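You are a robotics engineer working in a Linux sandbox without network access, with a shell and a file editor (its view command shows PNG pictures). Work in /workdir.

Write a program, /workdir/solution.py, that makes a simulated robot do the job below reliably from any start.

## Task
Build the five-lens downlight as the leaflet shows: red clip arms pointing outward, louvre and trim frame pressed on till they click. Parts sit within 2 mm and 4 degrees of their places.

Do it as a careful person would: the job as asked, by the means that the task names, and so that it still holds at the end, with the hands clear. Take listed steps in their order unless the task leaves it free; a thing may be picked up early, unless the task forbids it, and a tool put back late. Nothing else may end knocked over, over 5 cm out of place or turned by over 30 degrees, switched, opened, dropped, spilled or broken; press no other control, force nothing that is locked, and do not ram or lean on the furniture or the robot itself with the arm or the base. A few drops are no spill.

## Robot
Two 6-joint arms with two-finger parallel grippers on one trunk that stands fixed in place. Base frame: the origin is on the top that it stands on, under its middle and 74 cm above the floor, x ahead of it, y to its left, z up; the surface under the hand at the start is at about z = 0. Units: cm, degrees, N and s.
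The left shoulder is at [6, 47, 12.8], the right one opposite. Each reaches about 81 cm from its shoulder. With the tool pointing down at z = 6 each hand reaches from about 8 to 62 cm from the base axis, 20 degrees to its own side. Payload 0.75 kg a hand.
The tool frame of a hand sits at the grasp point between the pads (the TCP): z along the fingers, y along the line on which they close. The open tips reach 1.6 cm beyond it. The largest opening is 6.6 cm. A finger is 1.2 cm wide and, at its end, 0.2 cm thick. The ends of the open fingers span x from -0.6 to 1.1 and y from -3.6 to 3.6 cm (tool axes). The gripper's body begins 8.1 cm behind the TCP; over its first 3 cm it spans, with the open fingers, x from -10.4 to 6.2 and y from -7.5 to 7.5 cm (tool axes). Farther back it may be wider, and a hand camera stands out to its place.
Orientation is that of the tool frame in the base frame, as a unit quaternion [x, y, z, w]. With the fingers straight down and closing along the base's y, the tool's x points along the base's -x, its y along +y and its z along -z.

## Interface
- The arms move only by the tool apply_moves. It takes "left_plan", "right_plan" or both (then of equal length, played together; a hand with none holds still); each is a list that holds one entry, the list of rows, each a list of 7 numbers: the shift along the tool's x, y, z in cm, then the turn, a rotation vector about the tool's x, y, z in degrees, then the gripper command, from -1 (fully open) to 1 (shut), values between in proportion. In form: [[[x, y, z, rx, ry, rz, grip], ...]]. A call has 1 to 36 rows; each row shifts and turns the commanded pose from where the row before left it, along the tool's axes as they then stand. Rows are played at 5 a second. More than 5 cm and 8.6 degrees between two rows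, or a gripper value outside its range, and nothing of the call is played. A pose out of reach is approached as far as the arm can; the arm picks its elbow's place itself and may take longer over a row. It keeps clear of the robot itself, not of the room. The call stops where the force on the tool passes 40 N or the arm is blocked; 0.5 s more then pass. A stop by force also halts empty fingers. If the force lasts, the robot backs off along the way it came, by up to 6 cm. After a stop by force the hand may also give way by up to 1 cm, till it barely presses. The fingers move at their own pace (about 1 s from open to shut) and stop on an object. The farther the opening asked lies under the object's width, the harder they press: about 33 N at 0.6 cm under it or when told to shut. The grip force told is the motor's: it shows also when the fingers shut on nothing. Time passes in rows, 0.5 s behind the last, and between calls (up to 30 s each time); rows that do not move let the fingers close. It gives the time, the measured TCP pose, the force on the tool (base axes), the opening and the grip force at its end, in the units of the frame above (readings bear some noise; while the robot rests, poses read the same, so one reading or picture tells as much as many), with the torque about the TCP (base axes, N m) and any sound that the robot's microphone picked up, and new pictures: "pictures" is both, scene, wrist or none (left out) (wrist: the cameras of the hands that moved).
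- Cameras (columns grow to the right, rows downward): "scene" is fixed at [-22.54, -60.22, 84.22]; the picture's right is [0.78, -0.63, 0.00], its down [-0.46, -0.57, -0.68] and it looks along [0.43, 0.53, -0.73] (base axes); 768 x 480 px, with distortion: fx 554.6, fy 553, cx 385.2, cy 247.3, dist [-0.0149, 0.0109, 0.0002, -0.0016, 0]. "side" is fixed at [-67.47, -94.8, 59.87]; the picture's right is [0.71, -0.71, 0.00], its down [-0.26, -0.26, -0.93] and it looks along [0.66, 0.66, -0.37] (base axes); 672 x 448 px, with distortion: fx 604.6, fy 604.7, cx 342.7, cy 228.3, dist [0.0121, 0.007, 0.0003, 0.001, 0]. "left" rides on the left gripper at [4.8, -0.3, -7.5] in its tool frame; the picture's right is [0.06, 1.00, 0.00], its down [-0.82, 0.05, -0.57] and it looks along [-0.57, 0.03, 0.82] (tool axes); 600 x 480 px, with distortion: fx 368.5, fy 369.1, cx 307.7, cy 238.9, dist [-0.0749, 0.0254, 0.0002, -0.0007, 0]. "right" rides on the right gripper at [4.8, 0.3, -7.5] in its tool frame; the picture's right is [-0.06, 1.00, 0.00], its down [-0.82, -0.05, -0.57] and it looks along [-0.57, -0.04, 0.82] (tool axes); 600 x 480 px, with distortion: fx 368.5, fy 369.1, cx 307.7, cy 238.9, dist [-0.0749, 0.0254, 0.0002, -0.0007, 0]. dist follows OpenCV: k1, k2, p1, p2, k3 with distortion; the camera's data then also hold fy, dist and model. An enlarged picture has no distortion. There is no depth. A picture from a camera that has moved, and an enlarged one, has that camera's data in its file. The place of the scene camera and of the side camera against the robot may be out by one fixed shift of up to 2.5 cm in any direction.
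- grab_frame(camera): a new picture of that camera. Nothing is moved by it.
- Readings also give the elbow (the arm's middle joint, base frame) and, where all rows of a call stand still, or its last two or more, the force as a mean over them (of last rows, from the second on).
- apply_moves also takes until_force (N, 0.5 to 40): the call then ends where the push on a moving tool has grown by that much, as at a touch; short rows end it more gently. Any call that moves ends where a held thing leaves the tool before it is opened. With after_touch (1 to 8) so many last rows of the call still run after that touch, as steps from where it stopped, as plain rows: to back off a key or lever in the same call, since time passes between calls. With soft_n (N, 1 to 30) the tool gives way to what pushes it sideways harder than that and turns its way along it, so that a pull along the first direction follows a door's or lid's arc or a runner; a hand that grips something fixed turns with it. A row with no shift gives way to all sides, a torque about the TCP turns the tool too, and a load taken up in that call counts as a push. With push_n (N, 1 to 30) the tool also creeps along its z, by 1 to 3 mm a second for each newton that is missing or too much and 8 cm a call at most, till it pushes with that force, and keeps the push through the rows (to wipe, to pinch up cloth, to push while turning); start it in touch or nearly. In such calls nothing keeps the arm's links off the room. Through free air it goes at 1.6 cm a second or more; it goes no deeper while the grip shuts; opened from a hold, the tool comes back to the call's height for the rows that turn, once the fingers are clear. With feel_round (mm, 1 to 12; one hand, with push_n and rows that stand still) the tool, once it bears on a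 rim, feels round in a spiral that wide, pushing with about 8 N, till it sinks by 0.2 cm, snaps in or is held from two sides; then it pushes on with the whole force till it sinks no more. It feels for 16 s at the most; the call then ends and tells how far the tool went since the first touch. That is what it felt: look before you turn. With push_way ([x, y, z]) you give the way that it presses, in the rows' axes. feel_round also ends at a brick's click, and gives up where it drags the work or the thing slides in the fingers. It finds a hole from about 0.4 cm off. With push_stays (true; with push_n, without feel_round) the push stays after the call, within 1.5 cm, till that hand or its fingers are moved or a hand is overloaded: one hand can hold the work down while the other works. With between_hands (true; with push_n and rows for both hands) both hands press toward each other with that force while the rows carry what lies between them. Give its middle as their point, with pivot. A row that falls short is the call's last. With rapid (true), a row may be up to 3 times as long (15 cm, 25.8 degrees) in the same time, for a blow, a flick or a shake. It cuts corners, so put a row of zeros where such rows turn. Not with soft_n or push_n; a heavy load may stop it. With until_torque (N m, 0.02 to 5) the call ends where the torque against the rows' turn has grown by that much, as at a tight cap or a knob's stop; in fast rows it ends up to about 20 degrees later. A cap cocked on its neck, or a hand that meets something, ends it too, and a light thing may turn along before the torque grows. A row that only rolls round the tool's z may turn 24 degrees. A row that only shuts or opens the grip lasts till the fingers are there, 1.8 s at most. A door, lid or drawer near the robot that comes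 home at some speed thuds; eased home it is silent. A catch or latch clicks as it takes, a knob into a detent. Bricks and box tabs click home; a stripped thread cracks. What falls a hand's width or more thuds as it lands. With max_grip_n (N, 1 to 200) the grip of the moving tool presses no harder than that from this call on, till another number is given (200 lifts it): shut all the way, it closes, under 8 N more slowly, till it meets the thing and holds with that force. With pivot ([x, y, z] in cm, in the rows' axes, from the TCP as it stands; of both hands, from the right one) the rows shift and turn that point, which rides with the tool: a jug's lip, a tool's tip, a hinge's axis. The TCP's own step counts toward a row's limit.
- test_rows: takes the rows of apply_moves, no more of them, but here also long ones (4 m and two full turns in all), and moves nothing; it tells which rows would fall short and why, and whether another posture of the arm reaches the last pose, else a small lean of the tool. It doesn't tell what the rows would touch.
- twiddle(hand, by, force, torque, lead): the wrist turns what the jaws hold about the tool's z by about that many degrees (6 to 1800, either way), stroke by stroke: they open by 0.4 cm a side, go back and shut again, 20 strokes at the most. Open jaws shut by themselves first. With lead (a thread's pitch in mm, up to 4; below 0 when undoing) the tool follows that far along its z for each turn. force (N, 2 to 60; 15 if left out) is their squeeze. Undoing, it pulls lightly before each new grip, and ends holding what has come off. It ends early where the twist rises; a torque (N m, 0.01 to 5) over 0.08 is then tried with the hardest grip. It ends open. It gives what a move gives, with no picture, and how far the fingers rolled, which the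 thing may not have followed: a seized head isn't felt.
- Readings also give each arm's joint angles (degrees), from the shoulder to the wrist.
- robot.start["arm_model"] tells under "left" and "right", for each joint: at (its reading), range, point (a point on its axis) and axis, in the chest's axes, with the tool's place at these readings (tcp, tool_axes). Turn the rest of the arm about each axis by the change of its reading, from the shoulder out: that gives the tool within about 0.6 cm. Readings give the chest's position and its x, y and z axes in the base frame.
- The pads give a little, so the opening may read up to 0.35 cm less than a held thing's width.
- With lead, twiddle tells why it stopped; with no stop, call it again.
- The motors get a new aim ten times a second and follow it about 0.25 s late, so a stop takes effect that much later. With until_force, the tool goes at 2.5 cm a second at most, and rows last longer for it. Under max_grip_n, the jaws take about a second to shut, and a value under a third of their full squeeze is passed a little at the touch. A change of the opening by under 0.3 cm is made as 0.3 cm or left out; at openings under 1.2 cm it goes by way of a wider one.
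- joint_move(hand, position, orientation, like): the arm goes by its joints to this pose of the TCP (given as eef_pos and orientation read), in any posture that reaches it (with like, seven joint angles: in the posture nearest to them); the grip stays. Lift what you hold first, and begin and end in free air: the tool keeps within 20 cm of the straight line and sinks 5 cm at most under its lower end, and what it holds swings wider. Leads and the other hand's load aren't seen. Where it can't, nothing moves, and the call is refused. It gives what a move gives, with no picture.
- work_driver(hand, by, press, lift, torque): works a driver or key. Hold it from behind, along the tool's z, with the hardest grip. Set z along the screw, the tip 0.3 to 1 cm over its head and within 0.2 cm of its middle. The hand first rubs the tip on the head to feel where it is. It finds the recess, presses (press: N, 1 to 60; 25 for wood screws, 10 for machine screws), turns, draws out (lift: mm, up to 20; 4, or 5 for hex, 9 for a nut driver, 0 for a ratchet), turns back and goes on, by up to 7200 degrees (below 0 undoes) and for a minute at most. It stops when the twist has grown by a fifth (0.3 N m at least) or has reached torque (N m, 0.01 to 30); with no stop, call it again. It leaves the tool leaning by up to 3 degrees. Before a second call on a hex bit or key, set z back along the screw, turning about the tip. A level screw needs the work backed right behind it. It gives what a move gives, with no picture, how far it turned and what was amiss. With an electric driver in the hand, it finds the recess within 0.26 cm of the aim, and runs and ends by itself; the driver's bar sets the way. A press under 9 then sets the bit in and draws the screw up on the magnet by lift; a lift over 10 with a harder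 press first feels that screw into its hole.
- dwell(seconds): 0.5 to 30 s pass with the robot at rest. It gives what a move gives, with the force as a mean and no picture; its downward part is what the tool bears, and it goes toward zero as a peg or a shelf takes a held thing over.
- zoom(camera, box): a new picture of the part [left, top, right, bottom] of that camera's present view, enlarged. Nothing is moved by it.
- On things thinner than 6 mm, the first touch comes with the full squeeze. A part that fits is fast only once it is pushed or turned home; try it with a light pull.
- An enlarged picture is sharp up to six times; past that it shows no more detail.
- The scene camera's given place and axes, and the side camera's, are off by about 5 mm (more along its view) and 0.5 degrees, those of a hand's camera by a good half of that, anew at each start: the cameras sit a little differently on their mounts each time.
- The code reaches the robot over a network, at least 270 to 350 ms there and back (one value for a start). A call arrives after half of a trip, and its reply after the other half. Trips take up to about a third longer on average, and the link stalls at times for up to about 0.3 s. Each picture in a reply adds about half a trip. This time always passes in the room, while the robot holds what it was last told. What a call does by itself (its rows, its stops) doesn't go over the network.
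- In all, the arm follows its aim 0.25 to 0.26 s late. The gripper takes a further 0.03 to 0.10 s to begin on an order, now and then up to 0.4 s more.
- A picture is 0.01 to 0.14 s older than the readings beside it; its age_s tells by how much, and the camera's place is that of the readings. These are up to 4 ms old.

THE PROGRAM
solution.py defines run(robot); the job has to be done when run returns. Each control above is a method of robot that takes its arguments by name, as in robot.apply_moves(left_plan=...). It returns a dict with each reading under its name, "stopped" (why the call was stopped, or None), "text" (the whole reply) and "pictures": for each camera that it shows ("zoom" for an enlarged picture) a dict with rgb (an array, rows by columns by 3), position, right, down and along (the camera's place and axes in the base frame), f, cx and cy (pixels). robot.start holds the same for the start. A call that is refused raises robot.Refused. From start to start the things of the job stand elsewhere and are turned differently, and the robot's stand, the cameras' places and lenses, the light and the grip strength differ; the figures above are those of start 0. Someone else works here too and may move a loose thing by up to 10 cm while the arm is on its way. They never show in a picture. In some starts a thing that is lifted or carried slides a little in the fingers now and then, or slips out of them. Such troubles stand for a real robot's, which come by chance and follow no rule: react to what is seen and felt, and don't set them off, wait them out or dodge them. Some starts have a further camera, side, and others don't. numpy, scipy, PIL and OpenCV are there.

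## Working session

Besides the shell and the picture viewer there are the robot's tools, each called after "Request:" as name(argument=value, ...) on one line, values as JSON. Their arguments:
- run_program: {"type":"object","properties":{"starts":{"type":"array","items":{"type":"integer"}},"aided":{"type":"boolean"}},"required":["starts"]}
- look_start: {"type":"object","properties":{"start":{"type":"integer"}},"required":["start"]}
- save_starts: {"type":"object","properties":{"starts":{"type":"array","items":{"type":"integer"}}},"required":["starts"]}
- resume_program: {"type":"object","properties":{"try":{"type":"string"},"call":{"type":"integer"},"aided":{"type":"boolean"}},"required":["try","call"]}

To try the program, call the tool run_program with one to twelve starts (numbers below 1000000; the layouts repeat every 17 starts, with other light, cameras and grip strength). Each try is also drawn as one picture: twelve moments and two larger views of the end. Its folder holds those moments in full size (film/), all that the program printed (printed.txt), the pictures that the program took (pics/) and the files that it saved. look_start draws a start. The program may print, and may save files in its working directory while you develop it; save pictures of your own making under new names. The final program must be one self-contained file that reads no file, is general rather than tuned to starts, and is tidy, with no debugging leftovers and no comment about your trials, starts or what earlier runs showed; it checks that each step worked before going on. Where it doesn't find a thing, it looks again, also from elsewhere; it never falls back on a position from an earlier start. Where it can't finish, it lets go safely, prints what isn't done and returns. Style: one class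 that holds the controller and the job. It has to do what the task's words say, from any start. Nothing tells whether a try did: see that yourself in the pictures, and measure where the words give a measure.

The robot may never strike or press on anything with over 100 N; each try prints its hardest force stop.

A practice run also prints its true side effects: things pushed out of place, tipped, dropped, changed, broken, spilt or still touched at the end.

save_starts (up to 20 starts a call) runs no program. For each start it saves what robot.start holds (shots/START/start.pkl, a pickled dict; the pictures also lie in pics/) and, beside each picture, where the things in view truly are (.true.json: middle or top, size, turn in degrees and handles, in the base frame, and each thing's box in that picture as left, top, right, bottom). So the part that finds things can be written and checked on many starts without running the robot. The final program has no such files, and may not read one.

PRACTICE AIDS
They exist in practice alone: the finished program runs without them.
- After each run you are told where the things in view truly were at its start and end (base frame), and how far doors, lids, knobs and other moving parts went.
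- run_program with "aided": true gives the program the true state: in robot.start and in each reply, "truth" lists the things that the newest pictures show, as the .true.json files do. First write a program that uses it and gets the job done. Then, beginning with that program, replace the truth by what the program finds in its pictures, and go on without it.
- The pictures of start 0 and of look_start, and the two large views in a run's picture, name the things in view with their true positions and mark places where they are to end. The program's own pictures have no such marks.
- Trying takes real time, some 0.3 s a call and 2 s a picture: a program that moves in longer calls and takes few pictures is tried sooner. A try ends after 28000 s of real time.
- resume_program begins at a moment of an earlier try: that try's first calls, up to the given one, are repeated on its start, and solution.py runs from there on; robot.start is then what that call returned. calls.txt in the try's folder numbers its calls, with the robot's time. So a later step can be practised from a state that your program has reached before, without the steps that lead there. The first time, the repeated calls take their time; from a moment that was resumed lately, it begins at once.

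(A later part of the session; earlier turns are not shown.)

```bash
cd /workdir && awk '/== add clip/{p=1} p' runs/042_start136/log.txt | cut -c1-150 | head -190
```

```text
479 838s == add clip
479 838s fetch clip left -0.3 [32.74 13.74  1.45]
492 861s grasp [ 0.12  0.   -0.45  0.    0.    0.  ]
495 867s   track clip 0.48 [ 0.07  0.01  0.69  0.99 -2.58 -1.04]
499 872s   track clip 0.52 [-0.02 -0.02 -0.2   0.58 -2.33  0.81]
507 884s     refit 0.58 [  0.39  -0.    -0.38   0.49 -16.19   2.32]
507 884s   hold 0.25 0.58 [  0.39  -0.    -0.38   0.49 -16.19   2.32]
507 884s in hand [-0.32  0.01 -0.07 -0.47 17.02 -2.32] 1.49
510 892s     refit 0.65 [-0.08  0.01  0.27 -0.87 10.84 -0.84]
510 892s   hold 0.33 0.65 [-0.08  0.01  0.27 -0.87 10.84 -0.84]
510 892s   track body 0.71 [-0.08  0.06 -0.05  0.89  0.74 -0.37]
512 896s     refit 0.62 [ 0.   -0.01 -0.01 -0.27 -0.13  0.16]
512 896s   hold 0.62 0.62 [ 0. -0. -0.  0.  0. -0.]
512 896s   track body 0.77 [ 0.06 -0.06  0.06  0.32 -0.6   0.13]
514 900s     refit 0.62 [ 0.04 -0.02 -0.03 -1.58 -1.66  0.36]
514 900s   hold 0.57 0.57 [ 0.    0.   -0.   -0.    0.    0.01]
514 900s   track body 0.77 [-0.09  0.01  0.01 -0.39 -0.03  0.14]
514 900s two sides [-0.09  0.01  0.01 -0.39 -0.03  0.14]
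526 916s     refit 0.55 [ 0.13 -0.01 -0.31 -0.5  -9.71 -0.11]
526 916s   hold 0.44 0.44 [ 0.   -0.    0.    0.    0.01 -0.01]
526 916s entry [ 0.07  0.29 -1.79  0.23  0.15  0.05]
531 923s     refit 0.52 [ 0.13 -0.01 -0.31 -0.46 -9.78 -0.09]
531 923s   hold 0.46 0.46 [ 0.    0.    0.   -0.    0.    0.01]
531 923s lowered [-0.31  0.02  1.67  0.05  0.29 -0.42]
532 926s SETBACK the clip did not go in
533 928s == add clip
533 928s in hand [-0.18  0.01 -0.38  0.49  6.18 -1.41] 1.49
536 932s     refit 0.62 [-0.01 -0.02  0.02 -0.59  0.45  0.29]
536 932s   hold 0.6 0.6 [-0.   -0.    0.    0.   -0.   -0.01]
536 932s   track body 0.69 [ 0.02  0.1  -0.07 -0.17 -0.18  0.12]
538 936s     refit 0.62 [-0.   -0.01 -0.01 -0.21 -0.2   0.12]
538 936s   hold 0.63 0.63 [-0. -0.  0.  0. -0. -0.]
538 936s   track body 0.78 [-0.01 -0.07  0.03  0.78  0.17 -0.12]
540 940s     refit 0.59 [ 0.1  -0.01 -0.37 -0.11 -9.44  0.37]
540 940s   hold 0.55 0.55 [-0.    0.   -0.   -0.   -0.    0.01]
540 940s   track body 0.77 [-0.08 -0.    0.03 -0.91  0.07  0.24]
540 940s two sides [-0.08 -0.    0.03 -0.91  0.07  0.24]
547 950s     refit 0.59 [ 0.13 -0.   -0.33 -0.51 -9.68 -0.2 ]
547 950s   hold 0.46 0.46 [ 0.   -0.    0.    0.    0.01 -0.  ]
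547 950s entry [ 0.02 -0.01 -1.75  0.05  0.05  0.3 ]
551 956s     refit 0.58 [ 0.13 -0.01 -0.32 -0.38 -9.76 -0.19]
551 956s   hold 0.48 0.48 [-0.   -0.    0.    0.   -0.   -0.01]
551 956s lowered [-0.03  0.08  1.75  0.05 -0.04 -0.21]
552 959s SETBACK the clip did not go in
553 960s == add clip
553 960s in hand [-0.18  0.01 -0.39  0.48  6.18 -1.4 ] 1.49
556 964s     refit 0.64 [-0.01 -0.02  0.   -0.86  0.28  0.28]
556 964s   hold 0.62 0.62 [-0.   -0.    0.    0.   -0.01 -0.  ]
556 964s   track body 0.69 [ 0.03  0.05 -0.04 -0.4  -0.07 -0.13]
558 968s     refit 0.63 [ 0.01 -0.01 -0.02 -0.6  -0.68  0.08]
558 968s   hold 0.61 0.61 [-0. -0.  0. -0. -0. -0.]
558 968s   track body 0.77 [-0.02 -0.07  0.05  0.49  0.1   0.15]
560 972s     refit 0.6 [ 0.04 -0.02 -0.04 -1.66 -2.15  0.24]
560 972s   hold 0.56 0.56 [ 0.    0.   -0.   -0.01 -0.    0.01]
560 972s   track body 0.78 [-0.06  0.02  0.01 -0.78  0.04  0.17]
560 972s two sides [-0.06  0.02  0.01 -0.78  0.04  0.17]
566 981s     refit 0.62 [ 0.13 -0.01 -0.33 -0.37 -9.78 -0.18]
566 981s   hold 0.49 0.49 [ 0.   -0.    0.    0.    0.01 -0.01]
566 981s entry [ 0.01  0.02 -1.75  0.16  0.13 -0.13]
571 988s     refit 0.53 [ 0.19  0.   -0.25  0.32 -9.37 -0.43]
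571 988s   hold 0.46 0.46 [-0.01 -0.    0.01  0.   -0.03 -0.01]
571 988s lowered [-0.04  0.06  1.72 -0.07 -0.04  0.37]
572 991s SETBACK the clip did not go in
573 993s == add clip
573 993s in hand [-0.17  0.02 -0.39  0.48  6.22 -1.38] 1.49
576 998s     refit 0.63 [ 0.04 -0.   -0.02  0.15 -2.1  -0.25]
576 998s   hold 0.6 0.6 [-0.01 -0.01  0.    0.01 -0.02 -0.03]
586 1015s fetch clip left 1.3 [25.17  5.94  1.81]
590 1019s grasp [ 0.12  0.   -0.45  0.    0.    0.  ]
596 1030s   track clip 0.8 [-0.   -0.    0.02  0.02 -0.42  0.1 ]
598 1032s   track clip 0.76 [0.02 0.   0.04 0.39 0.4  0.  ]
605 1043s     refit 0.66 [-0.03 -0.01 -0.02  0.23  0.7  -0.42]
605 1043s   hold 0.56 0.66 [-0.03 -0.01 -0.02  0.23  0.7  -0.42]
605 1043s in hand [ 0.18  0.01 -0.61 -0.23 -1.13  0.42] 1.49
608 1048s     refit 0.7 [-0.01  0.   -0.02 -0.21 -0.23 -0.09]
608 1048s   hold 0.66 0.66 [ 0.    0.    0.   -0.   -0.01 -0.01]
608 1048s   track body 0.68 [ 0.12 -0.09 -0.06 -0.34 -0.38 -0.3 ]
610 1052s     refit 0.7 [-0.01  0.   -0.02 -0.23 -0.18 -0.09]
610 1052s   hold 0.66 0.66 [-0.   -0.    0.   -0.   -0.01 -0.01]
610 1052s   track body 0.81 [-0.03  0.02 -0.01  0.73  0.2  -0.17]
612 1056s     refit 0.72 [-0.02 -0.   -0.04 -0.21 -0.16  0.11]
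612 1056s   hold 0.66 0.66 [ 0.    0.    0.   -0.01 -0.01  0.02]
612 1056s   track body 0.76 [-0.03 -0.03  0.   -0.97  0.05  0.25]
612 1056s two sides [-0.03 -0.03  0.   -0.97  0.05  0.25]
620 1068s     refit 0.64 [ 0.03  0.    0.06  0.06 -0.23  0.06]
620 1068s   hold 0.59 0.59 [ 0.   -0.    0.   -0.   -0.02  0.01]
620 1068s entry [ 0.05  0.02 -1.82 -0.12 -0.31 -0.26]
630 1081s     refit 0.58 [ 0.   -0.01  0.15 -0.59  1.73  0.21]
630 1081s   hold 0.49 0.49 [-0.    0.    0.   -0.   -0.01  0.01]
630 1081s lowered [0.01 0.1  0.14 0.55 0.12 0.08]
636 1094s inspect 0.66
636 1094s judge clip 0.66 1.0 [ 0.11  0.05 -0.06  0.86  3.34  0.15]
636 1094s == add clip
636 1094s fetch clip left 41.7 [29.97 43.84  1.69]
640 1100s grasp [ 0.16  0.   -0.45  0.   -5.    0.  ]
643 1107s   track clip 0.84 [ 0.06  0.02  0.08 -0.99 -0.71  0.19]
648 1114s   track clip 0.82 [-0.02 -0.02 -0.01 -1.4  -0.26 -0.06]
656 1125s     refit 0.7 [-0.03 -0.01  0.05 -0.73  3.36 -0.91]
656 1125s   hold 0.53 0.7 [-0.03 -0.01  0.05 -0.73  3.36 -0.91]
656 1125s in hand [ 0.2   0.02 -0.76  0.76 -7.3   0.88] 1.49
659 1134s     refit 0.7 [ 0.02  0.    0.03 -0.31 -0.49 -0.16]
659 1134s   hold 0.68 0.68 [ 0.01 -0.    0.   -0.    0.   -0.01]
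659 1134s   track body 0.72 [-0.14  0.16  0.06  0.1  -0.23 -0.33]
661 1138s     refit 0.69 [ 0.02 -0.    0.03 -0.22 -0.43  0.07]
661 1138s   hold 0.66 0.66 [ 0. -0.  0. -0. -0.  0.]
661 1138s   track body 0.71 [ 0.06  0.03 -0.13 -0.69  0.94  0.17]
663 1143s     refit 0.69 [ 0.01 -0.    0.02 -0.03 -0.34  0.06]
663 1143s   hold 0.69 0.69 [ 0.    0.    0.   -0.   -0.01  0.01]
663 1143s   track body 0.75 [ 0.02  0.04 -0.01  1.09 -0.21  0.58]
663 1143s two sides [ 0.02  0.04 -0.01  1.09 -0.21  0.58]
671 1154s     refit 0.63 [ 0.14 -0.03 -0.22 -1.48 -8.81  0.59]
671 1154s   hold 0.61 0.61 [ 0.    0.    0.   -0.   -0.01  0.01]
671 1154s entry [-0.04  0.01 -1.82 -0.3  -0.07 -0.13]
677 1162s     refit 0.64 [ 0.05 -0.   -0.07 -0.13 -3.25  0.13]
677 1162s   hold 0.6 0.6 [ 0.    0.    0.   -0.   -0.01  0.01]
677 1162s lowered [ 0.2  -0.13  1.49 -0.4  -0.   -0.47]
678 1166s SETBACK the clip did not go in
679 1168s == add clip
679 1168s in hand [ 0.19  0.02 -0.76  0.77 -7.28  0.86] 1.49
682 1171s     refit 0.68 [ 0.02 -0.    0.03 -0.1  -0.57  0.01]
682 1171s   hold 0.67 0.67 [ 0. -0.  0. -0. -0.  0.]
682 1171s   track body 0.72 [-0.03 -0.04  0.14  0.1  -0.68 -0.33]
684 1175s     refit 0.69 [ 0.01 -0.    0.02 -0.19 -0.52  0.13]
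684 1175s   hold 0.68 0.68 [-0.   -0.    0.   -0.   -0.01  0.01]
684 1175s   track body 0.74 [ 0.01  0.03 -0.13 -0.6   0.86  0.21]
686 1180s     refit 0.67 [ 0.01 -0.01  0.01 -0.12 -0.54  0.21]
686 1180s   hold 0.66 0.66 [ 0.    0.    0.   -0.   -0.01  0.02]
686 1180s   track body 0.75 [ 0.01  0.01  0.03  1.01 -0.37  0.29]
686 1180s two sides [ 0.01  0.01  0.03  1.01 -0.37  0.29]
698 1197s     refit 0.65 [ 0.   -0.01  0.09 -0.24  1.04  0.16]
698 1197s   hold 0.62 0.62 [ 0.    0.    0.   -0.   -0.    0.01]
698 1197s entry [-0.    0.06 -1.81 -0.05  0.03  0.28]
707 1209s     refit 0.7 [-0.01 -0.01  0.15 -0.97  2.41  0.1 ]
707 1209s   hold 0.56 0.7 [-0.01 -0.01  0.15 -0.97  2.41  0.1 ]
707 1209s lowered [-0.05 -0.08  0.5  -1.49  2.81  0.14]
713 1222s inspect 0.65
713 1222s judge lens 0.81 1.0 [ 0.   -0.02 -0.01  0.1   0.02 -0.  ]
713 1222s    wedged 0.35
713 1222s judge lens 0.82 1.0 [-0.02  0.04 -0.03 -0.1   0.01 -0.  ]
713 1222s    wedged 0.42
713 1222s judge lens 0.85 1.0 [ 0.01  0.01 -0.04 -0.08  0.02 -0.  ]
713 1222s    wedged 0.35
713 1222s judge lens 0.83 1.0 [-0.02 -0.01 -0.04  0.08 -0.05 -0.  ]
713 1222s    wedged 0.3
713 1222s judge clip 0.59 1.0 [ 0.04 -0.01  0.06  0.55  2.62 -1.53]
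713 1222s judge lens 0.81 1.0 [ 0.02  0.   -0.05 -0.1   0.03  0.  ]
713 1222s    wedged 0.35
713 1222s judge clip 0.69 1.0 [ 0.1   0.02  0.06 -0.09  2.96  1.4 ]
713 1222s == add louvre
713 1222s fetch louvre left inf [-12.76 -30.41   1.78]
788 1398s SETBACK the louvre is out of reach
788 1398s == add louvre
788 1398s fetch louvre right 46.2 [ 9.11 -9.74 -0.02]
792 1403s grasp [ 5.68  0.    0.91  0.   10.    0.  ]
794 1408s   track louvre 0.78 [-0.02  0.06 -0.02  0.1   0.09 -0.08]
797 1412s   track louvre 0.82 [ 0.04  0.03 -0.02 -0.18  0.01  0.02]
803 1421s     refit 0.88 [-0.02  0.06  0.03  0.38  0.05 -0.3 ]
803 1421s   hold 0.61 0.88 [-0.02  0.06  0.03  0.38  0.05 -0.3 ]
803 1421s in hand [ 5.6  -0.02  0.74 -0.4  10.02  0.27] 3.32
807 1434s   hold 0.92 0.92 [ 0.   -0.   -0.    0.01 -0.02  0.  ]
819 1453s fetch louvre right 1.6 [ 33.88 -12.11  -0.  ]
822 1458s   track body 0.66 [ 0.34  0.93  0.06  0.22 -0.76  0.96]
826 1464s grasp [0.  0.  0.9 0.  0.  0. ]
828 1469s   track louvre 0.69 [-0.04 -0.05 -0.01 -0.2   0.05 -0.14]
830 1472s   track louvre 0.67 [ 0.01 -0.02 -0.02 -0.04  0.14  0.11]
838 1484s     refit 0.88 [-0.01  0.01  0.02 -0.26 -0.03  0.16]
838 1484s   hold 0.83 0.88 [-0.01  0.01  0.02 -0.26 -0.03  0.16]
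838 1484s in hand [-0.03 -0.02  0.85  0.26  0.38 -0.16] 3.32
841 1491s   hold 0.84 0.84 [ 0. -0. -0. -0. -0.  0.]
841 1491s   track body 0.61 [-0.25  0.38 -0.04  1.62  1.33  0.23]
843 1494s   hold 0.81 0.81 [ 0.    0.   -0.   -0.    0.01 -0.  ]
843 1494s   track body 0.58 [ 0.12  0.03 -0.1   1.13 -0.72 -0.29]
845 1498s   hold 0.87 0.87 [ 0.   -0.    0.   -0.   -0.    0.01]
845 1498s   track body 0.68 [ 0.07 -0.26 -0.15 -2.39 -0.06  0.47]
845 1498s two sides [ 0.07 -0.26 -0.15 -2.39 -0.06  0.47]
858 1516s     refit 0.69 [ 0.   -0.   -0.   -0.09  0.03 -0.01]
858 1516s   hold 0.69 0.69 [ 0. -0. -0. -0.  0. -0.]
858 1516s entry [-0.02  0.06 -1.26 -0.24  0.23  0.07]
867 1528s     refit 0.68 [ 0.02  0.    0.    0.14 -0.66  0.  ]
867 1528s   hold 0.55 0.68 [ 0.02  0.    0.    0.14 -0.66  0.  ]
867 1528s lowered [ 0.02  0.02  0.28  0.31 -0.26  0.13]
868 1530s press 4 [-0.03 -0.02  0.01 -0.17 -0.2   0.15] [-4.5, -9.0, 7.2]
869 1532s press 6 [-0.04 -0.02 -0.   -0.17 -0.2   0.15] [3.9, 8.4, 13.9]
870 1533s press 8 [-0.04 -0.02 -0.   -0.17 -0.2   0.26] [1.8, 3.3, 14.4]
871 1534s press 10 [-0.03 -0.02 -0.   -0.25  0.01  0.37] [-4.1, -8.2, 13.4]
872 1535s press 12 [-0.03 -0.05 -0.01 -0.05 -0.17  0.61] [-3.2, -5.1, 15.2]
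873 1537s press 14 [-0.03 -0.07 -0.01 -0.05 -0.17  0.61] [0.4, 0.6, 18.7]
874 1538s press 16 [-0.04 -0.06 -0.02 -0.35 -0.04  0.63] [-4.1, -7.3, 18.4]
875 1538s REPLY None ['heard: snap']
875 1539s press 18 [-0.05 -0.02 -0.1  -0.35 -0.04  0.63] [-5.3, -7.2, 18.3]
```

```bash
cd /workdir && awk '/== add clip/{p=1} p' runs/042_start119/log.txt | cut -c1-150 | head -120
```

```text
582 960s == add clip
582 960s fetch clip left -0.3 [32.73 13.5   1.52]
588 971s   track clip 0.63 [-0.02 -0.   -0.41  0.2  -0.21  0.11]
589 971s grasp [ 0.12  0.   -0.45  0.    0.    0.  ]
592 977s   track clip 0.54 [-0.03 -0.01  0.08 -0.08 -0.62  0.46]
596 982s   track clip 0.53 [ 0.01 -0.02 -0.01  0.27 -0.8  -0.01]
603 992s     refit 0.59 [ 0.01 -0.02 -0.04  2.4  -1.04  0.66]
603 992s   hold 0.46 0.59 [ 0.01 -0.02 -0.04  2.4  -1.04  0.66]
603 992s in hand [ 0.26 -0.   -0.53 -2.4   1.04 -0.66] 1.48
606 1000s     refit 0.6 [-0.01  0.    0.09 -0.01  2.23 -0.08]
606 1000s   hold 0.54 0.54 [ 0.01 -0.   -0.    0.    0.02 -0.01]
606 1000s   track body 0.7 [-0.02  0.13 -0.04  1.2  -0.    0.18]
608 1004s     refit 0.58 [ 0.07  0.01 -0.05  0.09 -3.73 -0.3 ]
608 1004s   hold 0.54 0.54 [ 0.    0.   -0.   -0.    0.   -0.01]
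608 1004s   track body 0.8 [-0.03 -0.06  0.03  0.35  0.27 -0.22]
610 1008s     refit 0.61 [ 0.17  0.03 -0.04  0.89 -7.62 -0.76]
610 1008s   hold 0.55 0.55 [ 0.  0.  0. -0.  0. -0.]
610 1008s   track body 0.71 [-0.02  0.04  0.04 -0.8  -0.03  0.24]
610 1008s two sides [-0.02  0.04  0.04 -0.8  -0.03  0.24]
621 1022s     refit 0.52 [ 0.18 -0.    0.03 -1.18 -7.55 -0.28]
621 1022s   hold 0.37 0.37 [ 0.01  0.   -0.   -0.   -0.    0.02]
621 1022s SETBACK the clip is not seen in the fingers
622 1026s == add clip
622 1026s in hand [ 0.25 -0.   -0.53 -2.4   1.01 -0.64] 1.48
625 1029s     refit 0.6 [ 0.17  0.03 -0.03  0.93 -7.41 -0.59]
625 1029s   hold 0.54 0.54 [ 0.    0.    0.   -0.    0.    0.01]
625 1029s   track body 0.73 [ 0.05  0.05 -0.05  0.07 -0.52  0.11]
627 1033s     refit 0.58 [ 0.06  0.   -0.05 -0.17 -3.51 -0.16]
627 1033s   hold 0.53 0.53 [-0.  0.  0. -0. -0.  0.]
627 1033s   track body 0.79 [-0.03 -0.07  0.06  0.29  0.38 -0.13]
629 1037s     refit 0.57 [ 0.2   0.02 -0.09  0.87 -9.5  -0.49]
629 1037s   hold 0.52 0.52 [ 0.  0.  0. -0.  0. -0.]
629 1037s   track body 0.74 [-0.08  0.06  0.01 -0.74  0.18  0.04]
629 1037s two sides [-0.08  0.06  0.01 -0.74  0.18  0.04]
635 1046s     refit 0.48 [ 0.18 -0.    0.02 -1.46 -7.41 -0.46]
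635 1046s   hold 0.3 0.48 [ 0.18 -0.    0.02 -1.46 -7.41 -0.46]
645 1059s     refit 0.53 [ 0.21  0.   -0.3   0.86 -9.55  0.51]
645 1059s   hold 0.44 0.44 [-0.    0.   -0.   -0.   -0.01  0.02]
645 1059s entry [-0.07  0.02 -1.76  0.11  0.39 -0.11]
656 1072s     refit 0.49 [ 0.09  0.03 -0.07  0.17 -4.7  -0.04]
656 1072s   hold 0.38 0.38 [-0.02  0.01  0.01 -0.01 -0.05  0.03]
656 1072s SETBACK the clip is not seen in the fingers
657 1076s == add clip
657 1076s in hand [ 0.    0.01 -0.55 -0.97  8.42 -0.04] 1.48
660 1079s     refit 0.64 [-0.03  0.   -0.04 -0.28 -0.73  0.45]
660 1079s   hold 0.53 0.53 [-0.02  0.01  0.01 -0.01 -0.05  0.05]
660 1079s   track body 0.74 [-0.64  0.06 -0.09  0.12 -0.62  0.5 ]
662 1083s     refit 0.59 [  0.12  -0.02  -0.45  -0.33 -11.58   0.35]
662 1083s   hold 0.52 0.52 [-0.01 -0.    0.    0.   -0.03  0.  ]
662 1083s   track body 0.77 [-0.02 -0.    0.04  0.75  0.48 -0.35]
664 1087s     refit 0.63 [ 0.01  0.01 -0.05  0.13 -1.14  0.05]
664 1087s   hold 0.6 0.6 [-0.    0.01 -0.   -0.   -0.    0.03]
664 1087s   track body 0.77 [-0.05  0.01  0.04 -1.12  0.03  0.27]
664 1087s two sides [-0.05  0.01  0.04 -1.12  0.03  0.27]
670 1096s     refit 0.49 [ 0.17 -0.01 -0.18 -0.57 -6.98  0.49]
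670 1096s   hold 0.41 0.41 [ 0.  0. -0.  0. -0.  0.]
670 1096s entry [-0.02  0.05 -1.8   0.42  0.04  0.12]
680 1108s     refit 0.48 [  0.22  -0.02  -0.37  -0.12 -10.19   0.4 ]
680 1108s   hold 0.44 0.44 [-0.    0.    0.    0.   -0.01  0.  ]
680 1108s lowered [ 0.24 -0.01  0.03 -0.43 -0.18  0.32]
686 1120s inspect 0.57
686 1120s judge clip 0.19 0.88 [-0.11 -0.02 -0.05  0.    0.03 -0.86]
686 1120s    stray 0.24 [-0.56  0.11 -0.49 -0.19 -0.4   0.38]
689 1129s inspect 0.59
689 1129s judge clip 0.14 1.0 [-0.03  0.05 -0.   -1.07  0.8   2.82]
689 1129s    stray 0.4 [ 1.8  -0.43 -1.86 -1.58  4.75  8.69]
689 1129s SETBACK not everything sits right after fitting the clip
689 1129s == add clip
692 1134s inspect 0.65
692 1134s judge clip 0.2 1.0 [ 0.05  0.17 -0.12  0.09  1.8   0.81]
692 1134s    stray 0.32 [-0.27  0.5   0.31  0.2   0.36  0.32]
692 1134s judge clip 0.05 1.0 [-0.09 -0.03 -0.06  0.21  0.   -0.17]
692 1134s    stray 0.13 [-1.33 -0.41  1.32 -0.88 -0.61 -0.04]
695 1140s inspect 0.62
695 1140s judge clip 0.32 0.42 [ 0.   -0.04 -0.   -0.07  0.07 -0.04]
695 1140s    stray 0.47 [-0.85 -0.   -0.13 -0.48  0.03  0.31]
700 1152s inspect 0.57
700 1152s judge clip 0.19 1.0 [-0.06 -0.03 -0.05 -0.43 -0.13  0.21]
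700 1152s    stray 0.24 [ 1.03 -0.77  0.24  0.57  3.07 -6.08]
700 1152s fetch clip left 3.7 [29.87 43.9   1.49]
705 1164s   track body 0.68 [-0.22 -0.81 -0.07 -0.26 -0.07 -0.69]
709 1170s grasp [  0.24   0.    -0.43   0.   -15.     0.  ]
712 1177s   track clip 0.76 [ 0.06 -0.01  0.06 -0.07 -1.66  0.11]
717 1183s   track clip 0.71 [ 0.02 -0.01  0.08  0.89  1.53  0.01]
725 1194s     refit 0.72 [-0.02 -0.02  0.27  0.34  8.28 -1.24]
725 1194s   hold 0.3 0.72 [-0.02 -0.02  0.27  0.34  8.28 -1.24]
725 1194s in hand [  0.29   0.02  -0.82  -0.17 -23.67   1.28] 1.48
728 1202s     refit 0.69 [ 0.    0.   -0.02  0.06 -1.42 -0.04]
728 1202s   hold 0.68 0.68 [ 0.    0.    0.   -0.   -0.01 -0.  ]
738 1219s fetch clip left 1.4 [22.09  6.03  1.65]
742 1223s grasp [ 0.12  0.   -0.45  0.    0.    0.  ]
744 1229s   track clip 0.82 [ 0.09 -0.05  0.17  0.45  0.47 -0.08]
748 1234s   track clip 0.74 [0.01 0.01 0.   0.95 1.19 0.1 ]
756 1245s     refit 0.69 [-0.07 -0.01 -0.03  0.59 -0.14 -1.68]
756 1245s   hold 0.09 0.69 [-0.07 -0.01 -0.03  0.59 -0.14 -1.68]
756 1245s in hand [ 0.28  0.01 -0.55 -0.59 -0.34  1.68] 1.48
759 1250s     refit 0.67 [ 0.03  0.01  0.06  0.45 -0.22  0.01]
759 1250s   hold 0.66 0.66 [ 0.   -0.   -0.    0.   -0.01 -0.01]
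759 1250s   track body 0.66 [ 0.21 -0.01  0.06  0.55 -0.1  -0.06]
761 1253s     refit 0.67 [ 0.03  0.01  0.08  0.06 -0.08 -0.11]
761 1253s   hold 0.65 0.65 [-0.   -0.   -0.   -0.   -0.01 -0.  ]
761 1253s   track body 0.73 [-0.07 -0.07 -0.06 -0.02  0.75 -0.15]
763 1258s     refit 0.68 [ 0.03 -0.    0.08  0.28 -0.14  0.56]
763 1258s   hold 0.65 0.65 [-0.    0.01 -0.   -0.01 -0.01  0.04]
763 1258s   track body 0.7 [-0.02  0.05  0.07 -0.41 -0.5   0.13]
763 1258s two sides [-0.02  0.05  0.07 -0.41 -0.5   0.13]
767 1264s     refit 0.57 [ 0.02 -0.01  0.2  -0.11  1.92  0.46]
767 1264s   hold 0.45 0.45 [-0.01  0.    0.   -0.   -0.01  0.02]
767 1264s entry [ 0.04 -0.05 -1.61 -0.06 -0.2   0.14]
775 1274s     refit 0.57 [ 0.01 -0.01  0.35  0.28  5.45  0.69]
775 1274s   hold 0.41 0.57 [ 0.01 -0.01  0.35  0.28  5.45  0.69]
775 1274s lowered [0.01 0.21 0.49 0.5  5.32 0.51]
781 1286s inspect 0.63
781 1286s judge clip 0.59 0.89 [ 0.07  0.04 -0.04  0.37  2.36  0.18]
781 1286s == add clip
845 1432s inspect 0.56
845 1432s judge clip 0.07 1.0 [ 0.05 -0.07  0.03  0.32  0.25  0.63]
845 1432s    stray 0.13 [-1.31 -0.41  1.23 -0.36 -0.38  0.54]
848 1437s inspect 0.56
848 1437s judge clip 0.11 1.0 [-0.11  0.01 -0.06 -0.07  0.04 -0.19]
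```

```bash
cd /workdir && cat dev/lib.py; cat dev/src/b_shapes.py
```

```text
import os;os.environ['OPENBLAS_NUM_THREADS']='1'
import glob,pickle,json,sys,time
exec(compile(''.join(open(_f).read() for _f in sorted(glob.glob('/workdir/dev/src/*.py'))),'/workdir/solution.py','exec'))
sys.path.insert(0,'/workdir/dev')
from mont import mont
np.set_printoptions(precision=2,suppress=True,linewidth=170)
NAMES={'narrow downlight body':'body','wide led board':'board','lens carrier':'carrier','cone lens':'lens','spring clip':'clip','glare louvre':'louvre','trim frame':'trim','leaflet':'leaflet','kitting board':'kit'}
def truth(s,cams=('scene','side','left','right')):
    seen={}
    for c in cams:
        try: L=json.load(open(f'/workdir/shots/{s}/pics/000_{c}.true.json'))
        except FileNotFoundError: continue
        for t in (L if isinstance(L,list) else L['things']):
            if t['name'] in NAMES: seen[(t['name'],tuple(t['centre']))]=dict(t,kind=NAMES[t['name']])
    return list(seen.values())
def start(s): return pickle.load(open(f'/workdir/shots/{s}/start.pkl','rb'))
def draw(view,items,k=1,crop=None,gamma=.7):
    im=cv2.resize((255*(view.rgb.clip(0,255)/255)**gamma*np.where(view.free>0,1,.6)[...,None]).astype(np.uint8),None,fx=k,fy=k,interpolation=cv2.INTER_CUBIC);al=[]
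    for n,(sh,pose,*o) in enumerate(items):
        e=outline(view,sh,pose,o[0] if o else ())
        if len(e.points)==0: continue
        px=project(view,carry(pose,e.points));al.append(px)
        for u in px: cv2.circle(im,tuple(int(round(16*v)) for v in(u+.5)*k-.5),10,[(255,0,255),(0,0,255),(255,128,0)][n%3],-1,cv2.LINE_AA,4)
    if crop and al:
        al=np.vstack(al);a=np.maximum((al.min(0)-crop)*k,0).astype(int);b=((al.max(0)+crop)*k).astype(int);im=im[a[1]:b[1],a[0]:b[0]]
    return im
def pinch(D,c):
    P=shift(*D[c+'_eef_pos']);P[:3,:3]=Rotation.from_quat(D[c+'_orientation']).as_matrix();return P@TOOL_TO_PINCH
def survey(s):
    D,L=pickle.load(open(f'/workdir/runs/015_start{s}/survey.pkl','rb'));T=[dict(t,kind=NAMES[t['name']]) for t in D['truth'] if t['name'] in NAMES]
    V=[]
    for tag,c,p,st in L:
        v=make_view(p,camera_pose(p));v.picture=p
        if c in HANDS: v=masked(v,[carry(pinch(st,c),finger_corners(6.6,g,0,7.2)) for g in SIDES],20)
        v.cam=c;v.tag=tag;v.state=st;V.append(v)
    return T,V
def diag(view,sh,pose,others=(),k=4,crop=10,gamma=.6,size=600):
    e=outline(view,sh,pose,others);px=project(view,carry(pose,e.points));off,st=edge_offsets(view,e,px,2);f=st*np.exp(-off**2)
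    a=np.maximum(px.min(0)-crop,0).astype(int);b=(px.max(0)+crop).astype(int);sub=view.rgb[a[1]:b[1],a[0]:b[0]];k=min(size/max(sub.shape[:2]),10)
    im=cv2.resize((255*(sub.clip(0,255)/255)**gamma).astype(np.uint8),None,fx=k,fy=k,interpolation=cv2.INTER_CUBIC)
    for u,g in zip(px,f): cv2.circle(im,tuple(int(round(16*v)) for v in(u-a+.5)*k-.5),18,(255,0,255) if g>.5 else (255,255,0) if g>.1 else (0,80,255),-1,cv2.LINE_AA,4)
    return im
from PIL import Image
def trace(run):
    R=glob.glob(f'/workdir/runs/{run}*')[0];shots,calls=pickle.load(open(R+'/trace.pkl','rb'))
    F=sorted([f for f in glob.glob(R+'/pics/*.png') if f.endswith(('left.png','right.png'))],key=lambda f:int(f.split('/')[-1].split('_')[0]))[-len(shots):]
    for s,f in zip(shots,F): s['file']=f
    return R,shots,calls
def shot(R,sh,load=False):
    """rebuild a Downlight and its view at a picture"""
    f=sh['file'];p=dict(sh['picture'],rgb=np.array(Image.open(f).convert('RGB')))
    d=Downlight.__new__(Downlight);h=sh['hand'];d.things=[];d.held={k:None for k in HANDS};d.mount={h:sh['mount']};d.pose=lambda _:sh['pose'];d.gap=lambda _:sh['gap'];so=list(shape_of('body').solids)
    for t in sh['things']:
        t=dict(t);hd=t.pop('held');th=Thing(**t);d.things.append(th)
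        if hd: d.held[h]=th
        if th.kind=='body': d.body=th
        if th.seat is not None: so+=[(carry(th.seat,c),k) for c,k in shape_of(th.kind).solids]
    d.product=make_shape(so,.15) if len(so)>len(shape_of('body').solids) else shape_of('body')
    return d,d.view(h,p,load),p
def show(run,ns,out='v/a.png',cols=3,scale=1,k=1):
    R,S,_=trace(run);ims=[]
    for sh in S:
        if sh['n'] in ns:
            d,v,p=shot(R,sh,True);h=d.held[sh['hand']]
            it=[(d.shape(t),sh['pose']@t.in_hand if t is h else t.pose) for t in d.things if t.seat is None and t.kind!='leaflet']
            im=draw(v,it,k);cv2.putText(im,str(sh['n']),(5,20),0,.7,(255,255,0),2);ims.append(im)
    mont(ims,out,cols,scale)
def truths(sh): return [dict(t,kind=NAMES[t['name']]) for t in (sh['truth'] or []) if t['name'] in NAMES]
def rebuild(s,sh):
    d=Downlight(SimpleNamespace(start=start(s%17)))
    for t in sh['things']:
        t=dict(t);hd=t.pop('held');th=Thing(**t);d.things.append(th)
        if hd: d.held[sh['hand']]=th
        if th.kind=='body': d.body=th;d.site=th.pose
    d.product=assembled([t for t in d.things if t.seat is not None])
    return d


# ----------------------------------------------------------------------- shapes

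WHITE, BLACK, BEIGE, YELLOW, RED, STEEL, SHADE, GREY, GREEN, DARK, GLASS = range(11)
PALETTE = np.array([[235, 232, 225], [84, 82, 82], [225, 205, 155], [240, 180, 40], [225, 65, 45],
                    [92, 88, 80], [95, 95, 85], [140, 138, 140], [74, 110, 87], [30, 30, 30],
                    [170, 172, 172]], float)
PITCH = 2.7
STATIONS = PITCH * np.arange(-2, 3)
SIDES = (1, -1)


def box(x0, x1, y0, y1, z0, z1):
    return np.array(list(product((x0, x1), (y0, y1), (z0, z1))), float)


def cone(bottom_radius, top_radius, z0, z1, x=0.0, facets=20):
    angle = np.arange(facets) * 2 * np.pi / facets
    circle = np.c_[np.cos(angle), np.sin(angle), 0 * angle] * 2 / (1 + np.cos(np.pi / facets))
    return np.vstack([circle * bottom_radius + [x, 0, z0], circle * top_radius + [x, 0, z1]])


def walls(outer, inner, z0, z1):
    """Four boxes that frame an opening; outer and inner are half length and half width."""
    (x, y), (a, b) = outer, inner
    return ([box(-x, x, s * b, s * y, z0, z1) for s in SIDES]
            + [box(s * a, s * x, -b, b, z0, z1) for s in SIDES])


def painted(colour, solids):
    return [(corners, colour) for corners in solids]


def body_solids():
    solids = [box(-7.2, 7.2, -1.7, 1.7, 0, 1.77)]
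    for end in SIDES:
        solids.append(box(end * 7.02, end * 7.2, -1.7, 1.7, 1.77, 2.8))
        solids += [box(end * 1.3, end * 7.02, s * 1.52, s * 1.7, 1.77, 2.8) for s in SIDES]
        solids += [wall + [end * 7.65, 0, 0] for wall in walls((0.45, 1.03), (0.16, 0.74), 0, 2.06)]
    return painted(WHITE, solids)


def board_solids():
    diodes = [cone(0.28, 0.28, 0.16, 0.29, x, 10) for x in STATIONS]
    return painted(WHITE, [box(-6.8, 6.8, -1.3, 1.3, 0, 0.16)]) + painted(YELLOW, diodes)


def carrier_solids():
    holes = [cone(0.975, 0.975, 1.29, 1.303, x) for x in STATIONS]
    return painted(BEIGE, [box(-6.85, 6.85, -1.35, 1.35, 0, 1.3)]) + painted(SHADE, holes)


def lens_solids():
    return painted(GLASS, [cone(1.19, 1.18, 0.98, 1.6), cone(0.47, 0.95, 0, 0.98)])


def clip_solids():
    arm = shift(z=0.38) @ turn(Y, -5)
    sleeve = np.vstack([box(1.91, 3.51, -0.85, 0.85, -0.09, 0.09),
                        box(1.99, 3.43, -0.77, 0.77, -0.18, 0.18)])
    wires = [carry(arm, box(0.2, 1.91, s * 0.57, s * 0.72, -0.075, 0.075)) for s in SIDES]
    coil = carry(turn(X, 90), cone(0.48, 0.48, -0.8, 0.8, facets=14))
    blade = box(-0.38, -0.18, -0.7, 0.7, -1.82, -0.38)
    return painted(RED, [carry(arm, sleeve)]) + painted(STEEL, [coil, blade] + wires)


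def louvre_solids():
    def ribs(opening, z):
        """The sides and cross pieces between the five funnels, cut at a height."""
        ends = np.r_[-7.2, (STATIONS[:, None] + [-opening, opening]).ravel(), 7.2].reshape(-1, 2)
        return ([box(-7.2, 7.2, s * opening, s * 1.7, z, z) for s in SIDES]
                + [box(*span, -opening, opening, z, z) for span in ends])

    funnels = [np.vstack(cuts) for cuts in zip(ribs(0.895, 1.2), ribs(1.245, 2.6))]
    return painted(BLACK, walls((7.2, 1.7), (6.9, 1.4), 0, 1.2) + funnels)


def trim_solids():
    return painted(WHITE, walls((8.15, 2.7), (6.65, 1.25), 0.92, 1.2)
                   + walls((7.45, 1.95), (7.25, 1.75), 0, 0.92))


def kit_solids():
    solids = [box(-11, 11, -8.5, 8.5, 0, 0.6), box(-10.3, 10.3, 4.0, 7.65, 0.6, 1.7)]
    solids += [box(s * 1.9, s * 2.8, -6.6, -4.5, 0.6, 1.9) for s in SIDES]
    solids += [box(s * 4.1, s * 4.9, -1.9, 1.9, 0.6, 1.5) for s in SIDES]
    holes = [cone(1.0, 1.0, 1.69, 1.703, x, 14) + [0, 5.83, 0] for x in 4.22 * np.arange(-2, 3)]
    return painted(GREY, solids) + painted(SHADE, holes)


def leaflet_solids():
    return painted(WHITE, [carry(turn(Y, 27.2), box(0, 0.1, -21, 21, 0, 29.7))])


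SOLIDS = {"body": body_solids, "board": board_solids, "carrier": carrier_solids,
          "lens": lens_solids, "clip": clip_solids, "louvre": louvre_solids,
          "trim": trim_solids, "kit": kit_solids, "leaflet": leaflet_solids}
# A part that is dropped may roll over by these angles.  It then counts as a kind of its own.
TOPPLED = {"toppled body": 90, "toppled carrier": 90, "toppled louvre": 90,
           "overturned body": 180, "overturned louvre": 180}


def upright(kind):
    return kind.split()[-1]


def make_shape(solids, spacing=0.2, stations=False):
    """Faces of convex solids for ray casting, and points along their edges."""
    planes, colours, owners, marks = [], [], [], []
    for number, (corners, colour) in enumerate(solids):
        hull = ConvexHull(corners)
        _, first, face = np.unique(hull.equations.round(5) + 0.0, axis=0,
                                   return_index=True, return_inverse=True)
        planes.append(hull.equations[first])
        colours += [colour] * len(first)
        owners += [number] * len(first)
        for i, k in product(range(len(hull.simplices)), range(3)):
            j = hull.neighbors[i, k]
            if j > i and face[i] != face[j]:
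                a, b = corners[np.delete(hull.simplices[i], k)]
                count = max(1, round(norm(b - a) / spacing))
                sides = np.r_[(b - a) / norm(b - a), hull.equations[i, :3], hull.equations[j, :3]]
                marks += [np.r_[a + (b - a) * (n + 0.5) / count, sides] for n in range(count)]
    marks, owners = np.array(marks), np.array(owners)
    corners = np.vstack([corners for corners, _ in solids])
    return SimpleNamespace(
        solids=solids, planes=np.vstack(planes), colours=np.array(colours), owners=owners, corners=corners,
        points=marks[:, :3], tangents=marks[:, 3:6], normals=(marks[:, 6:9], marks[:, 9:]),
        low=corners.min(0), high=corners.max(0), stations=stations)


@lru_cache
def shape_of(kind):
    if kind in TOPPLED:
        shape = shape_of(upright(kind))
        lying = resting(upright(kind), turn(X, TOPPLED[kind]) @ shift(z=-shape.high[Z] / 2))
        return make_shape([(carry(lying, corners), colour) for corners, colour in shape.solids])
    spacing = {"lens": 0.1, "clip": 0.07, "kit": 0.5, "leaflet": 1.0}.get(kind, 0.2)
    return make_shape(SOLIDS[kind](), spacing, kind in ("board", "carrier", "louvre"))


def assembled(parts):
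    """The shape of the body with parts in their seats."""
    added = [(carry(part.seat, corners), colour) for part in parts for corners, colour in shape_of(part.kind).solids]
    return make_shape(shape_of("body").solids + added, 0.15, bool(parts))


def finger_shape(gap, spacing):
    return make_shape(painted(DARK, [finger_corners(gap, side, 0, 4) for side in SIDES]), spacing)


def cast(shape, pose, origin, rays):
    """Where rays first meet a shape, in ray lengths, and the faces that they meet."""
    planes = shape.planes @ inv(pose)
    above = planes @ np.r_[origin, 1] + 1e-9
    order = np.lexsort((above < 0, shape.owners))  # solid by solid, the front faces first
    nearness = np.float32(planes[order, :3] / -above[order, None]) @ np.float32(rays.T)
    ends = np.cumsum(np.bincount(2 * shape.owners + (above < 0)))
    best, faces = np.full(len(rays), 1e-9, np.float32), np.zeros(len(rays), int)
    for front, back, end in zip([0, *ends[1::2]], ends[::2], ends[1::2]):
        if back > front:
            entry = nearness[front:back].min(0)
            hit = np.flatnonzero(entry > np.maximum(nearness[back:end].max(0), best))
            best[hit], faces[hit] = entry[hit], front + nearness[front:back, hit].argmin(0)
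    return np.where(best > 1e-8, 1 / best, np.inf), order[faces]


# The seats of the parts in the body's frame, in the leaflet's order.
SEATS = {"board": [shift(z=1.8)], "carrier": [shift(z=1.98)],
         "lens": [shift(x, 0, 2.32) for x in STATIONS],
         "clip": [turn(Z, angle) @ shift(7.95, 0, 2.6) for angle in (0, 180)],
         "louvre": [shift(z=2.8)], "trim": [shift(z=4.48)]}
# How high above its seat a part begins to go in, and how high and far aside it may be let go.
ENTRY = {"board": 1.08, "carrier": 0.92, "lens": 1.03, "clip": 1.32, "louvre": 0.95, "trim": 0.92}
RELEASE = {"board": (0.93, 0.35), "carrier": (0.4, 0.3), "lens": (0.88, 0.4), "clip": (1.17, 0.28),
           "louvre": (0.8, 0.35), "trim": (0.77, 0.35)}
CARRIER_TOP = 3.28
SMALL = ("lens", "clip")
PRESSED = {"louvre": 2.75, "trim": 3.0}  # the opening at which the fingertips bear on the rim
WIDTH = {"body": 3.4, "board": 2.6, "carrier": 2.7, "lens": 2.4, "clip": 1.6, "louvre": 3.4, "trim": 5.4}
# The point of a part that the pads close on (x, z), and how far the fingertips reach past it.
PINCH = {"body": (0, 1.15, 0.6), "board": (0, 0.08, 0.5), "carrier": (0, 0.78, 0.5),
         "lens": (0, 1.31, 0.52), "clip": (0.12, 0, 0.45), "louvre": (0, 1.6, 0.7), "trim": (0, 1.06, 0.8)}
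# How the hand may lean along a part for the fingers to stay clear as it is fitted.
LEAN = {"body": (-60, 60), "board": (-15, 15), "carrier": (-15, 15), "lens": (-30, 30),
        "clip": (-5, 25), "louvre": (-10, 10), "trim": (-10, 10)}


def resting(kind, attitude):
    """A part's pose when it lies on level ground in that attitude."""
    return shift(z=-carry(attitude, shape_of(kind).corners)[:, 2].min()) @ attitude


WIDTH.update({kind: 2 * shape_of(kind).high[Y] for kind in TOPPLED})
PINCH.update({kind: (0, shape_of(kind).high[Z] - 0.3, 0.9) for kind in TOPPLED})


def on_stands(kind, pose):
    """Whether this is the LED board, lying on the two stands of the kitting board."""
    return kind == "board" and 1.0 < pose[2, 3] < 2.2 and tilt_of(pose) < 5


def on_side(kind, pose):
    """Whether this is a clip that lies on its side.  It is then gripped from end to end."""
    return kind == "clip" and abs(pose[2, Y]) > 0.7


def width_of(kind, pose):
    return 4.65 if on_side(kind, pose) else WIDTH[kind]


def floor_under(kind, pose):
    """How low the fingertips may go beside a part."""
    return carry(pose, shape_of(kind).corners)[:, 2].min() - 1.0 * on_stands(kind, pose)


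@lru_cache
def bounds_of(kind):
    """Convex hulls, as planes, that together enclose a thing."""
    shape = shape_of(kind)
    groups = [box(*np.c_[shape.low, shape.high].ravel())]
    if kind == "kit":
        groups = [corners for corners, colour in shape.solids if colour == GREY]
    elif kind == "leaflet":  # with a berth higher up, since its place is only roughly known
        groups = [np.vstack([box(0, 19.3, -21, 21, 0, 0), box(2.4, 19.3, -22.5, 22.5, 8, 8),
                             box(12.7, 15, -22.5, 22.5, 28, 28)])]
    return [np.unique(ConvexHull(corners).equations.round(5), axis=0) for corners in groups]


@lru_cache
def part_balls(kind):
    """A row of balls that covers a part."""
    shape = shape_of(kind)
    _, y, z = (shape.low + shape.high) / 2
    radius = norm((shape.high - shape.low)[1:]) / 2
    ends = shape.low[0] + radius / 2, shape.high[0] - radius / 2
    return np.array([[x, y, z, radius] for x in np.linspace(*ends, 7)])


def symmetries(kind, seated=False):
    """Turns that leave a part as it is; in its seat, those that leave room for the fingers."""
    if kind == "lens":
        return turn(Z, np.array([0, 20, -20, 180, 200, 160]) if seated else np.arange(0, 360, 15))
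    return turn(Z, np.array([0] if kind == "clip" or kind in TOPPLED else [0, 180]))


@lru_cache
def grasps(kind):
    """Hand poses in a part's frame, and how awkward each is."""
    x, z, depth = PINCH[kind]
    slides = (0,) if kind in SMALL else (0, 2.5, -2.5, 4.5, -4.5, 5.8, -5.8)[kind == "toppled body":]
    leans = range(-75, 61, 5) if kind == "clip" else range(-60, 61, 10)
    flips = (0,) if len(symmetries(kind)) > 1 else (0, 180)
    square = product(slides, leans, flips, (0,), (depth, 0.1) if kind == "board" else (depth,))
    rolled = product(slides[:1] + slides[-2:], range(-60, 61, 20), flips, (-32, -24, -16, 16, 24, 32), (depth,))
    poses, costs = [], []
    for slide, lean, flip, roll, past in dict.fromkeys([*square, *rolled]):
        poses.append(shift(x + slide, 0, z) @ turn(Y, lean) @ turn(X, roll) @ turn(Z, flip) @ shift(z=-past))
        costs.append(abs(slide) / 2 + abs(lean) / (4 if kind in PRESSED else 10) + flip / 90
                     + abs(roll) + 20 * (depth - past))
    for flip, lean in product((90, -90), (-60, -50, -40, 45, 55, 65, 74)) if kind == "clip" else ():
        poses.append(turn(Y, -34) @ shift(1.0, 0, -1.3) @ turn(Z, flip) @ turn(Y, lean) @ shift(z=-depth))
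        costs.append(abs(lean - 55) / 20)
    return np.array(poses), np.array(costs)


def squared(kind, in_hand):
    """A part's pose in the hand once the pads have turned it square and centred it."""
    pivot = shift(z=PINCH[kind][2])
    pose = pivot.copy()
    pose[:3, :3] = Rotation.align_vectors([0, np.sign(in_hand[Y, Y]), 0], in_hand[:3, Y])[0].as_matrix()
    pose = pose @ inv(pivot) @ in_hand
    pose[Y, 3] = 0.0
    return pose


def suits(kind, grasp, spare=0.0):
    """Whether a part can be fitted with that grasp; spare widens the limits."""
    x, z, depth = PINCH[kind]
    pinched = (grasp @ shift(z=depth))[..., :3, 3] - [x, 0, z]
    lean = np.degrees(np.arctan2(grasp[..., 0, 2], grasp[..., 2, 2]))
    low, high = LEAN[kind]
    return ((np.abs(pinched[..., 0]) < 0.01 + (0.3 if kind in SMALL else 0.6) * spare)
            & (pinched[..., 2] > -0.01 - 0.45 * spare) & (pinched[..., 2] < depth - 0.05)
            & (norm(grasp[..., ::2, Y], axis=-1) < 0.01 + 0.12 * spare)
            & (lean > low - 0.1 - 7 * spare) & (lean < high + 0.1 + 7 * spare))
```

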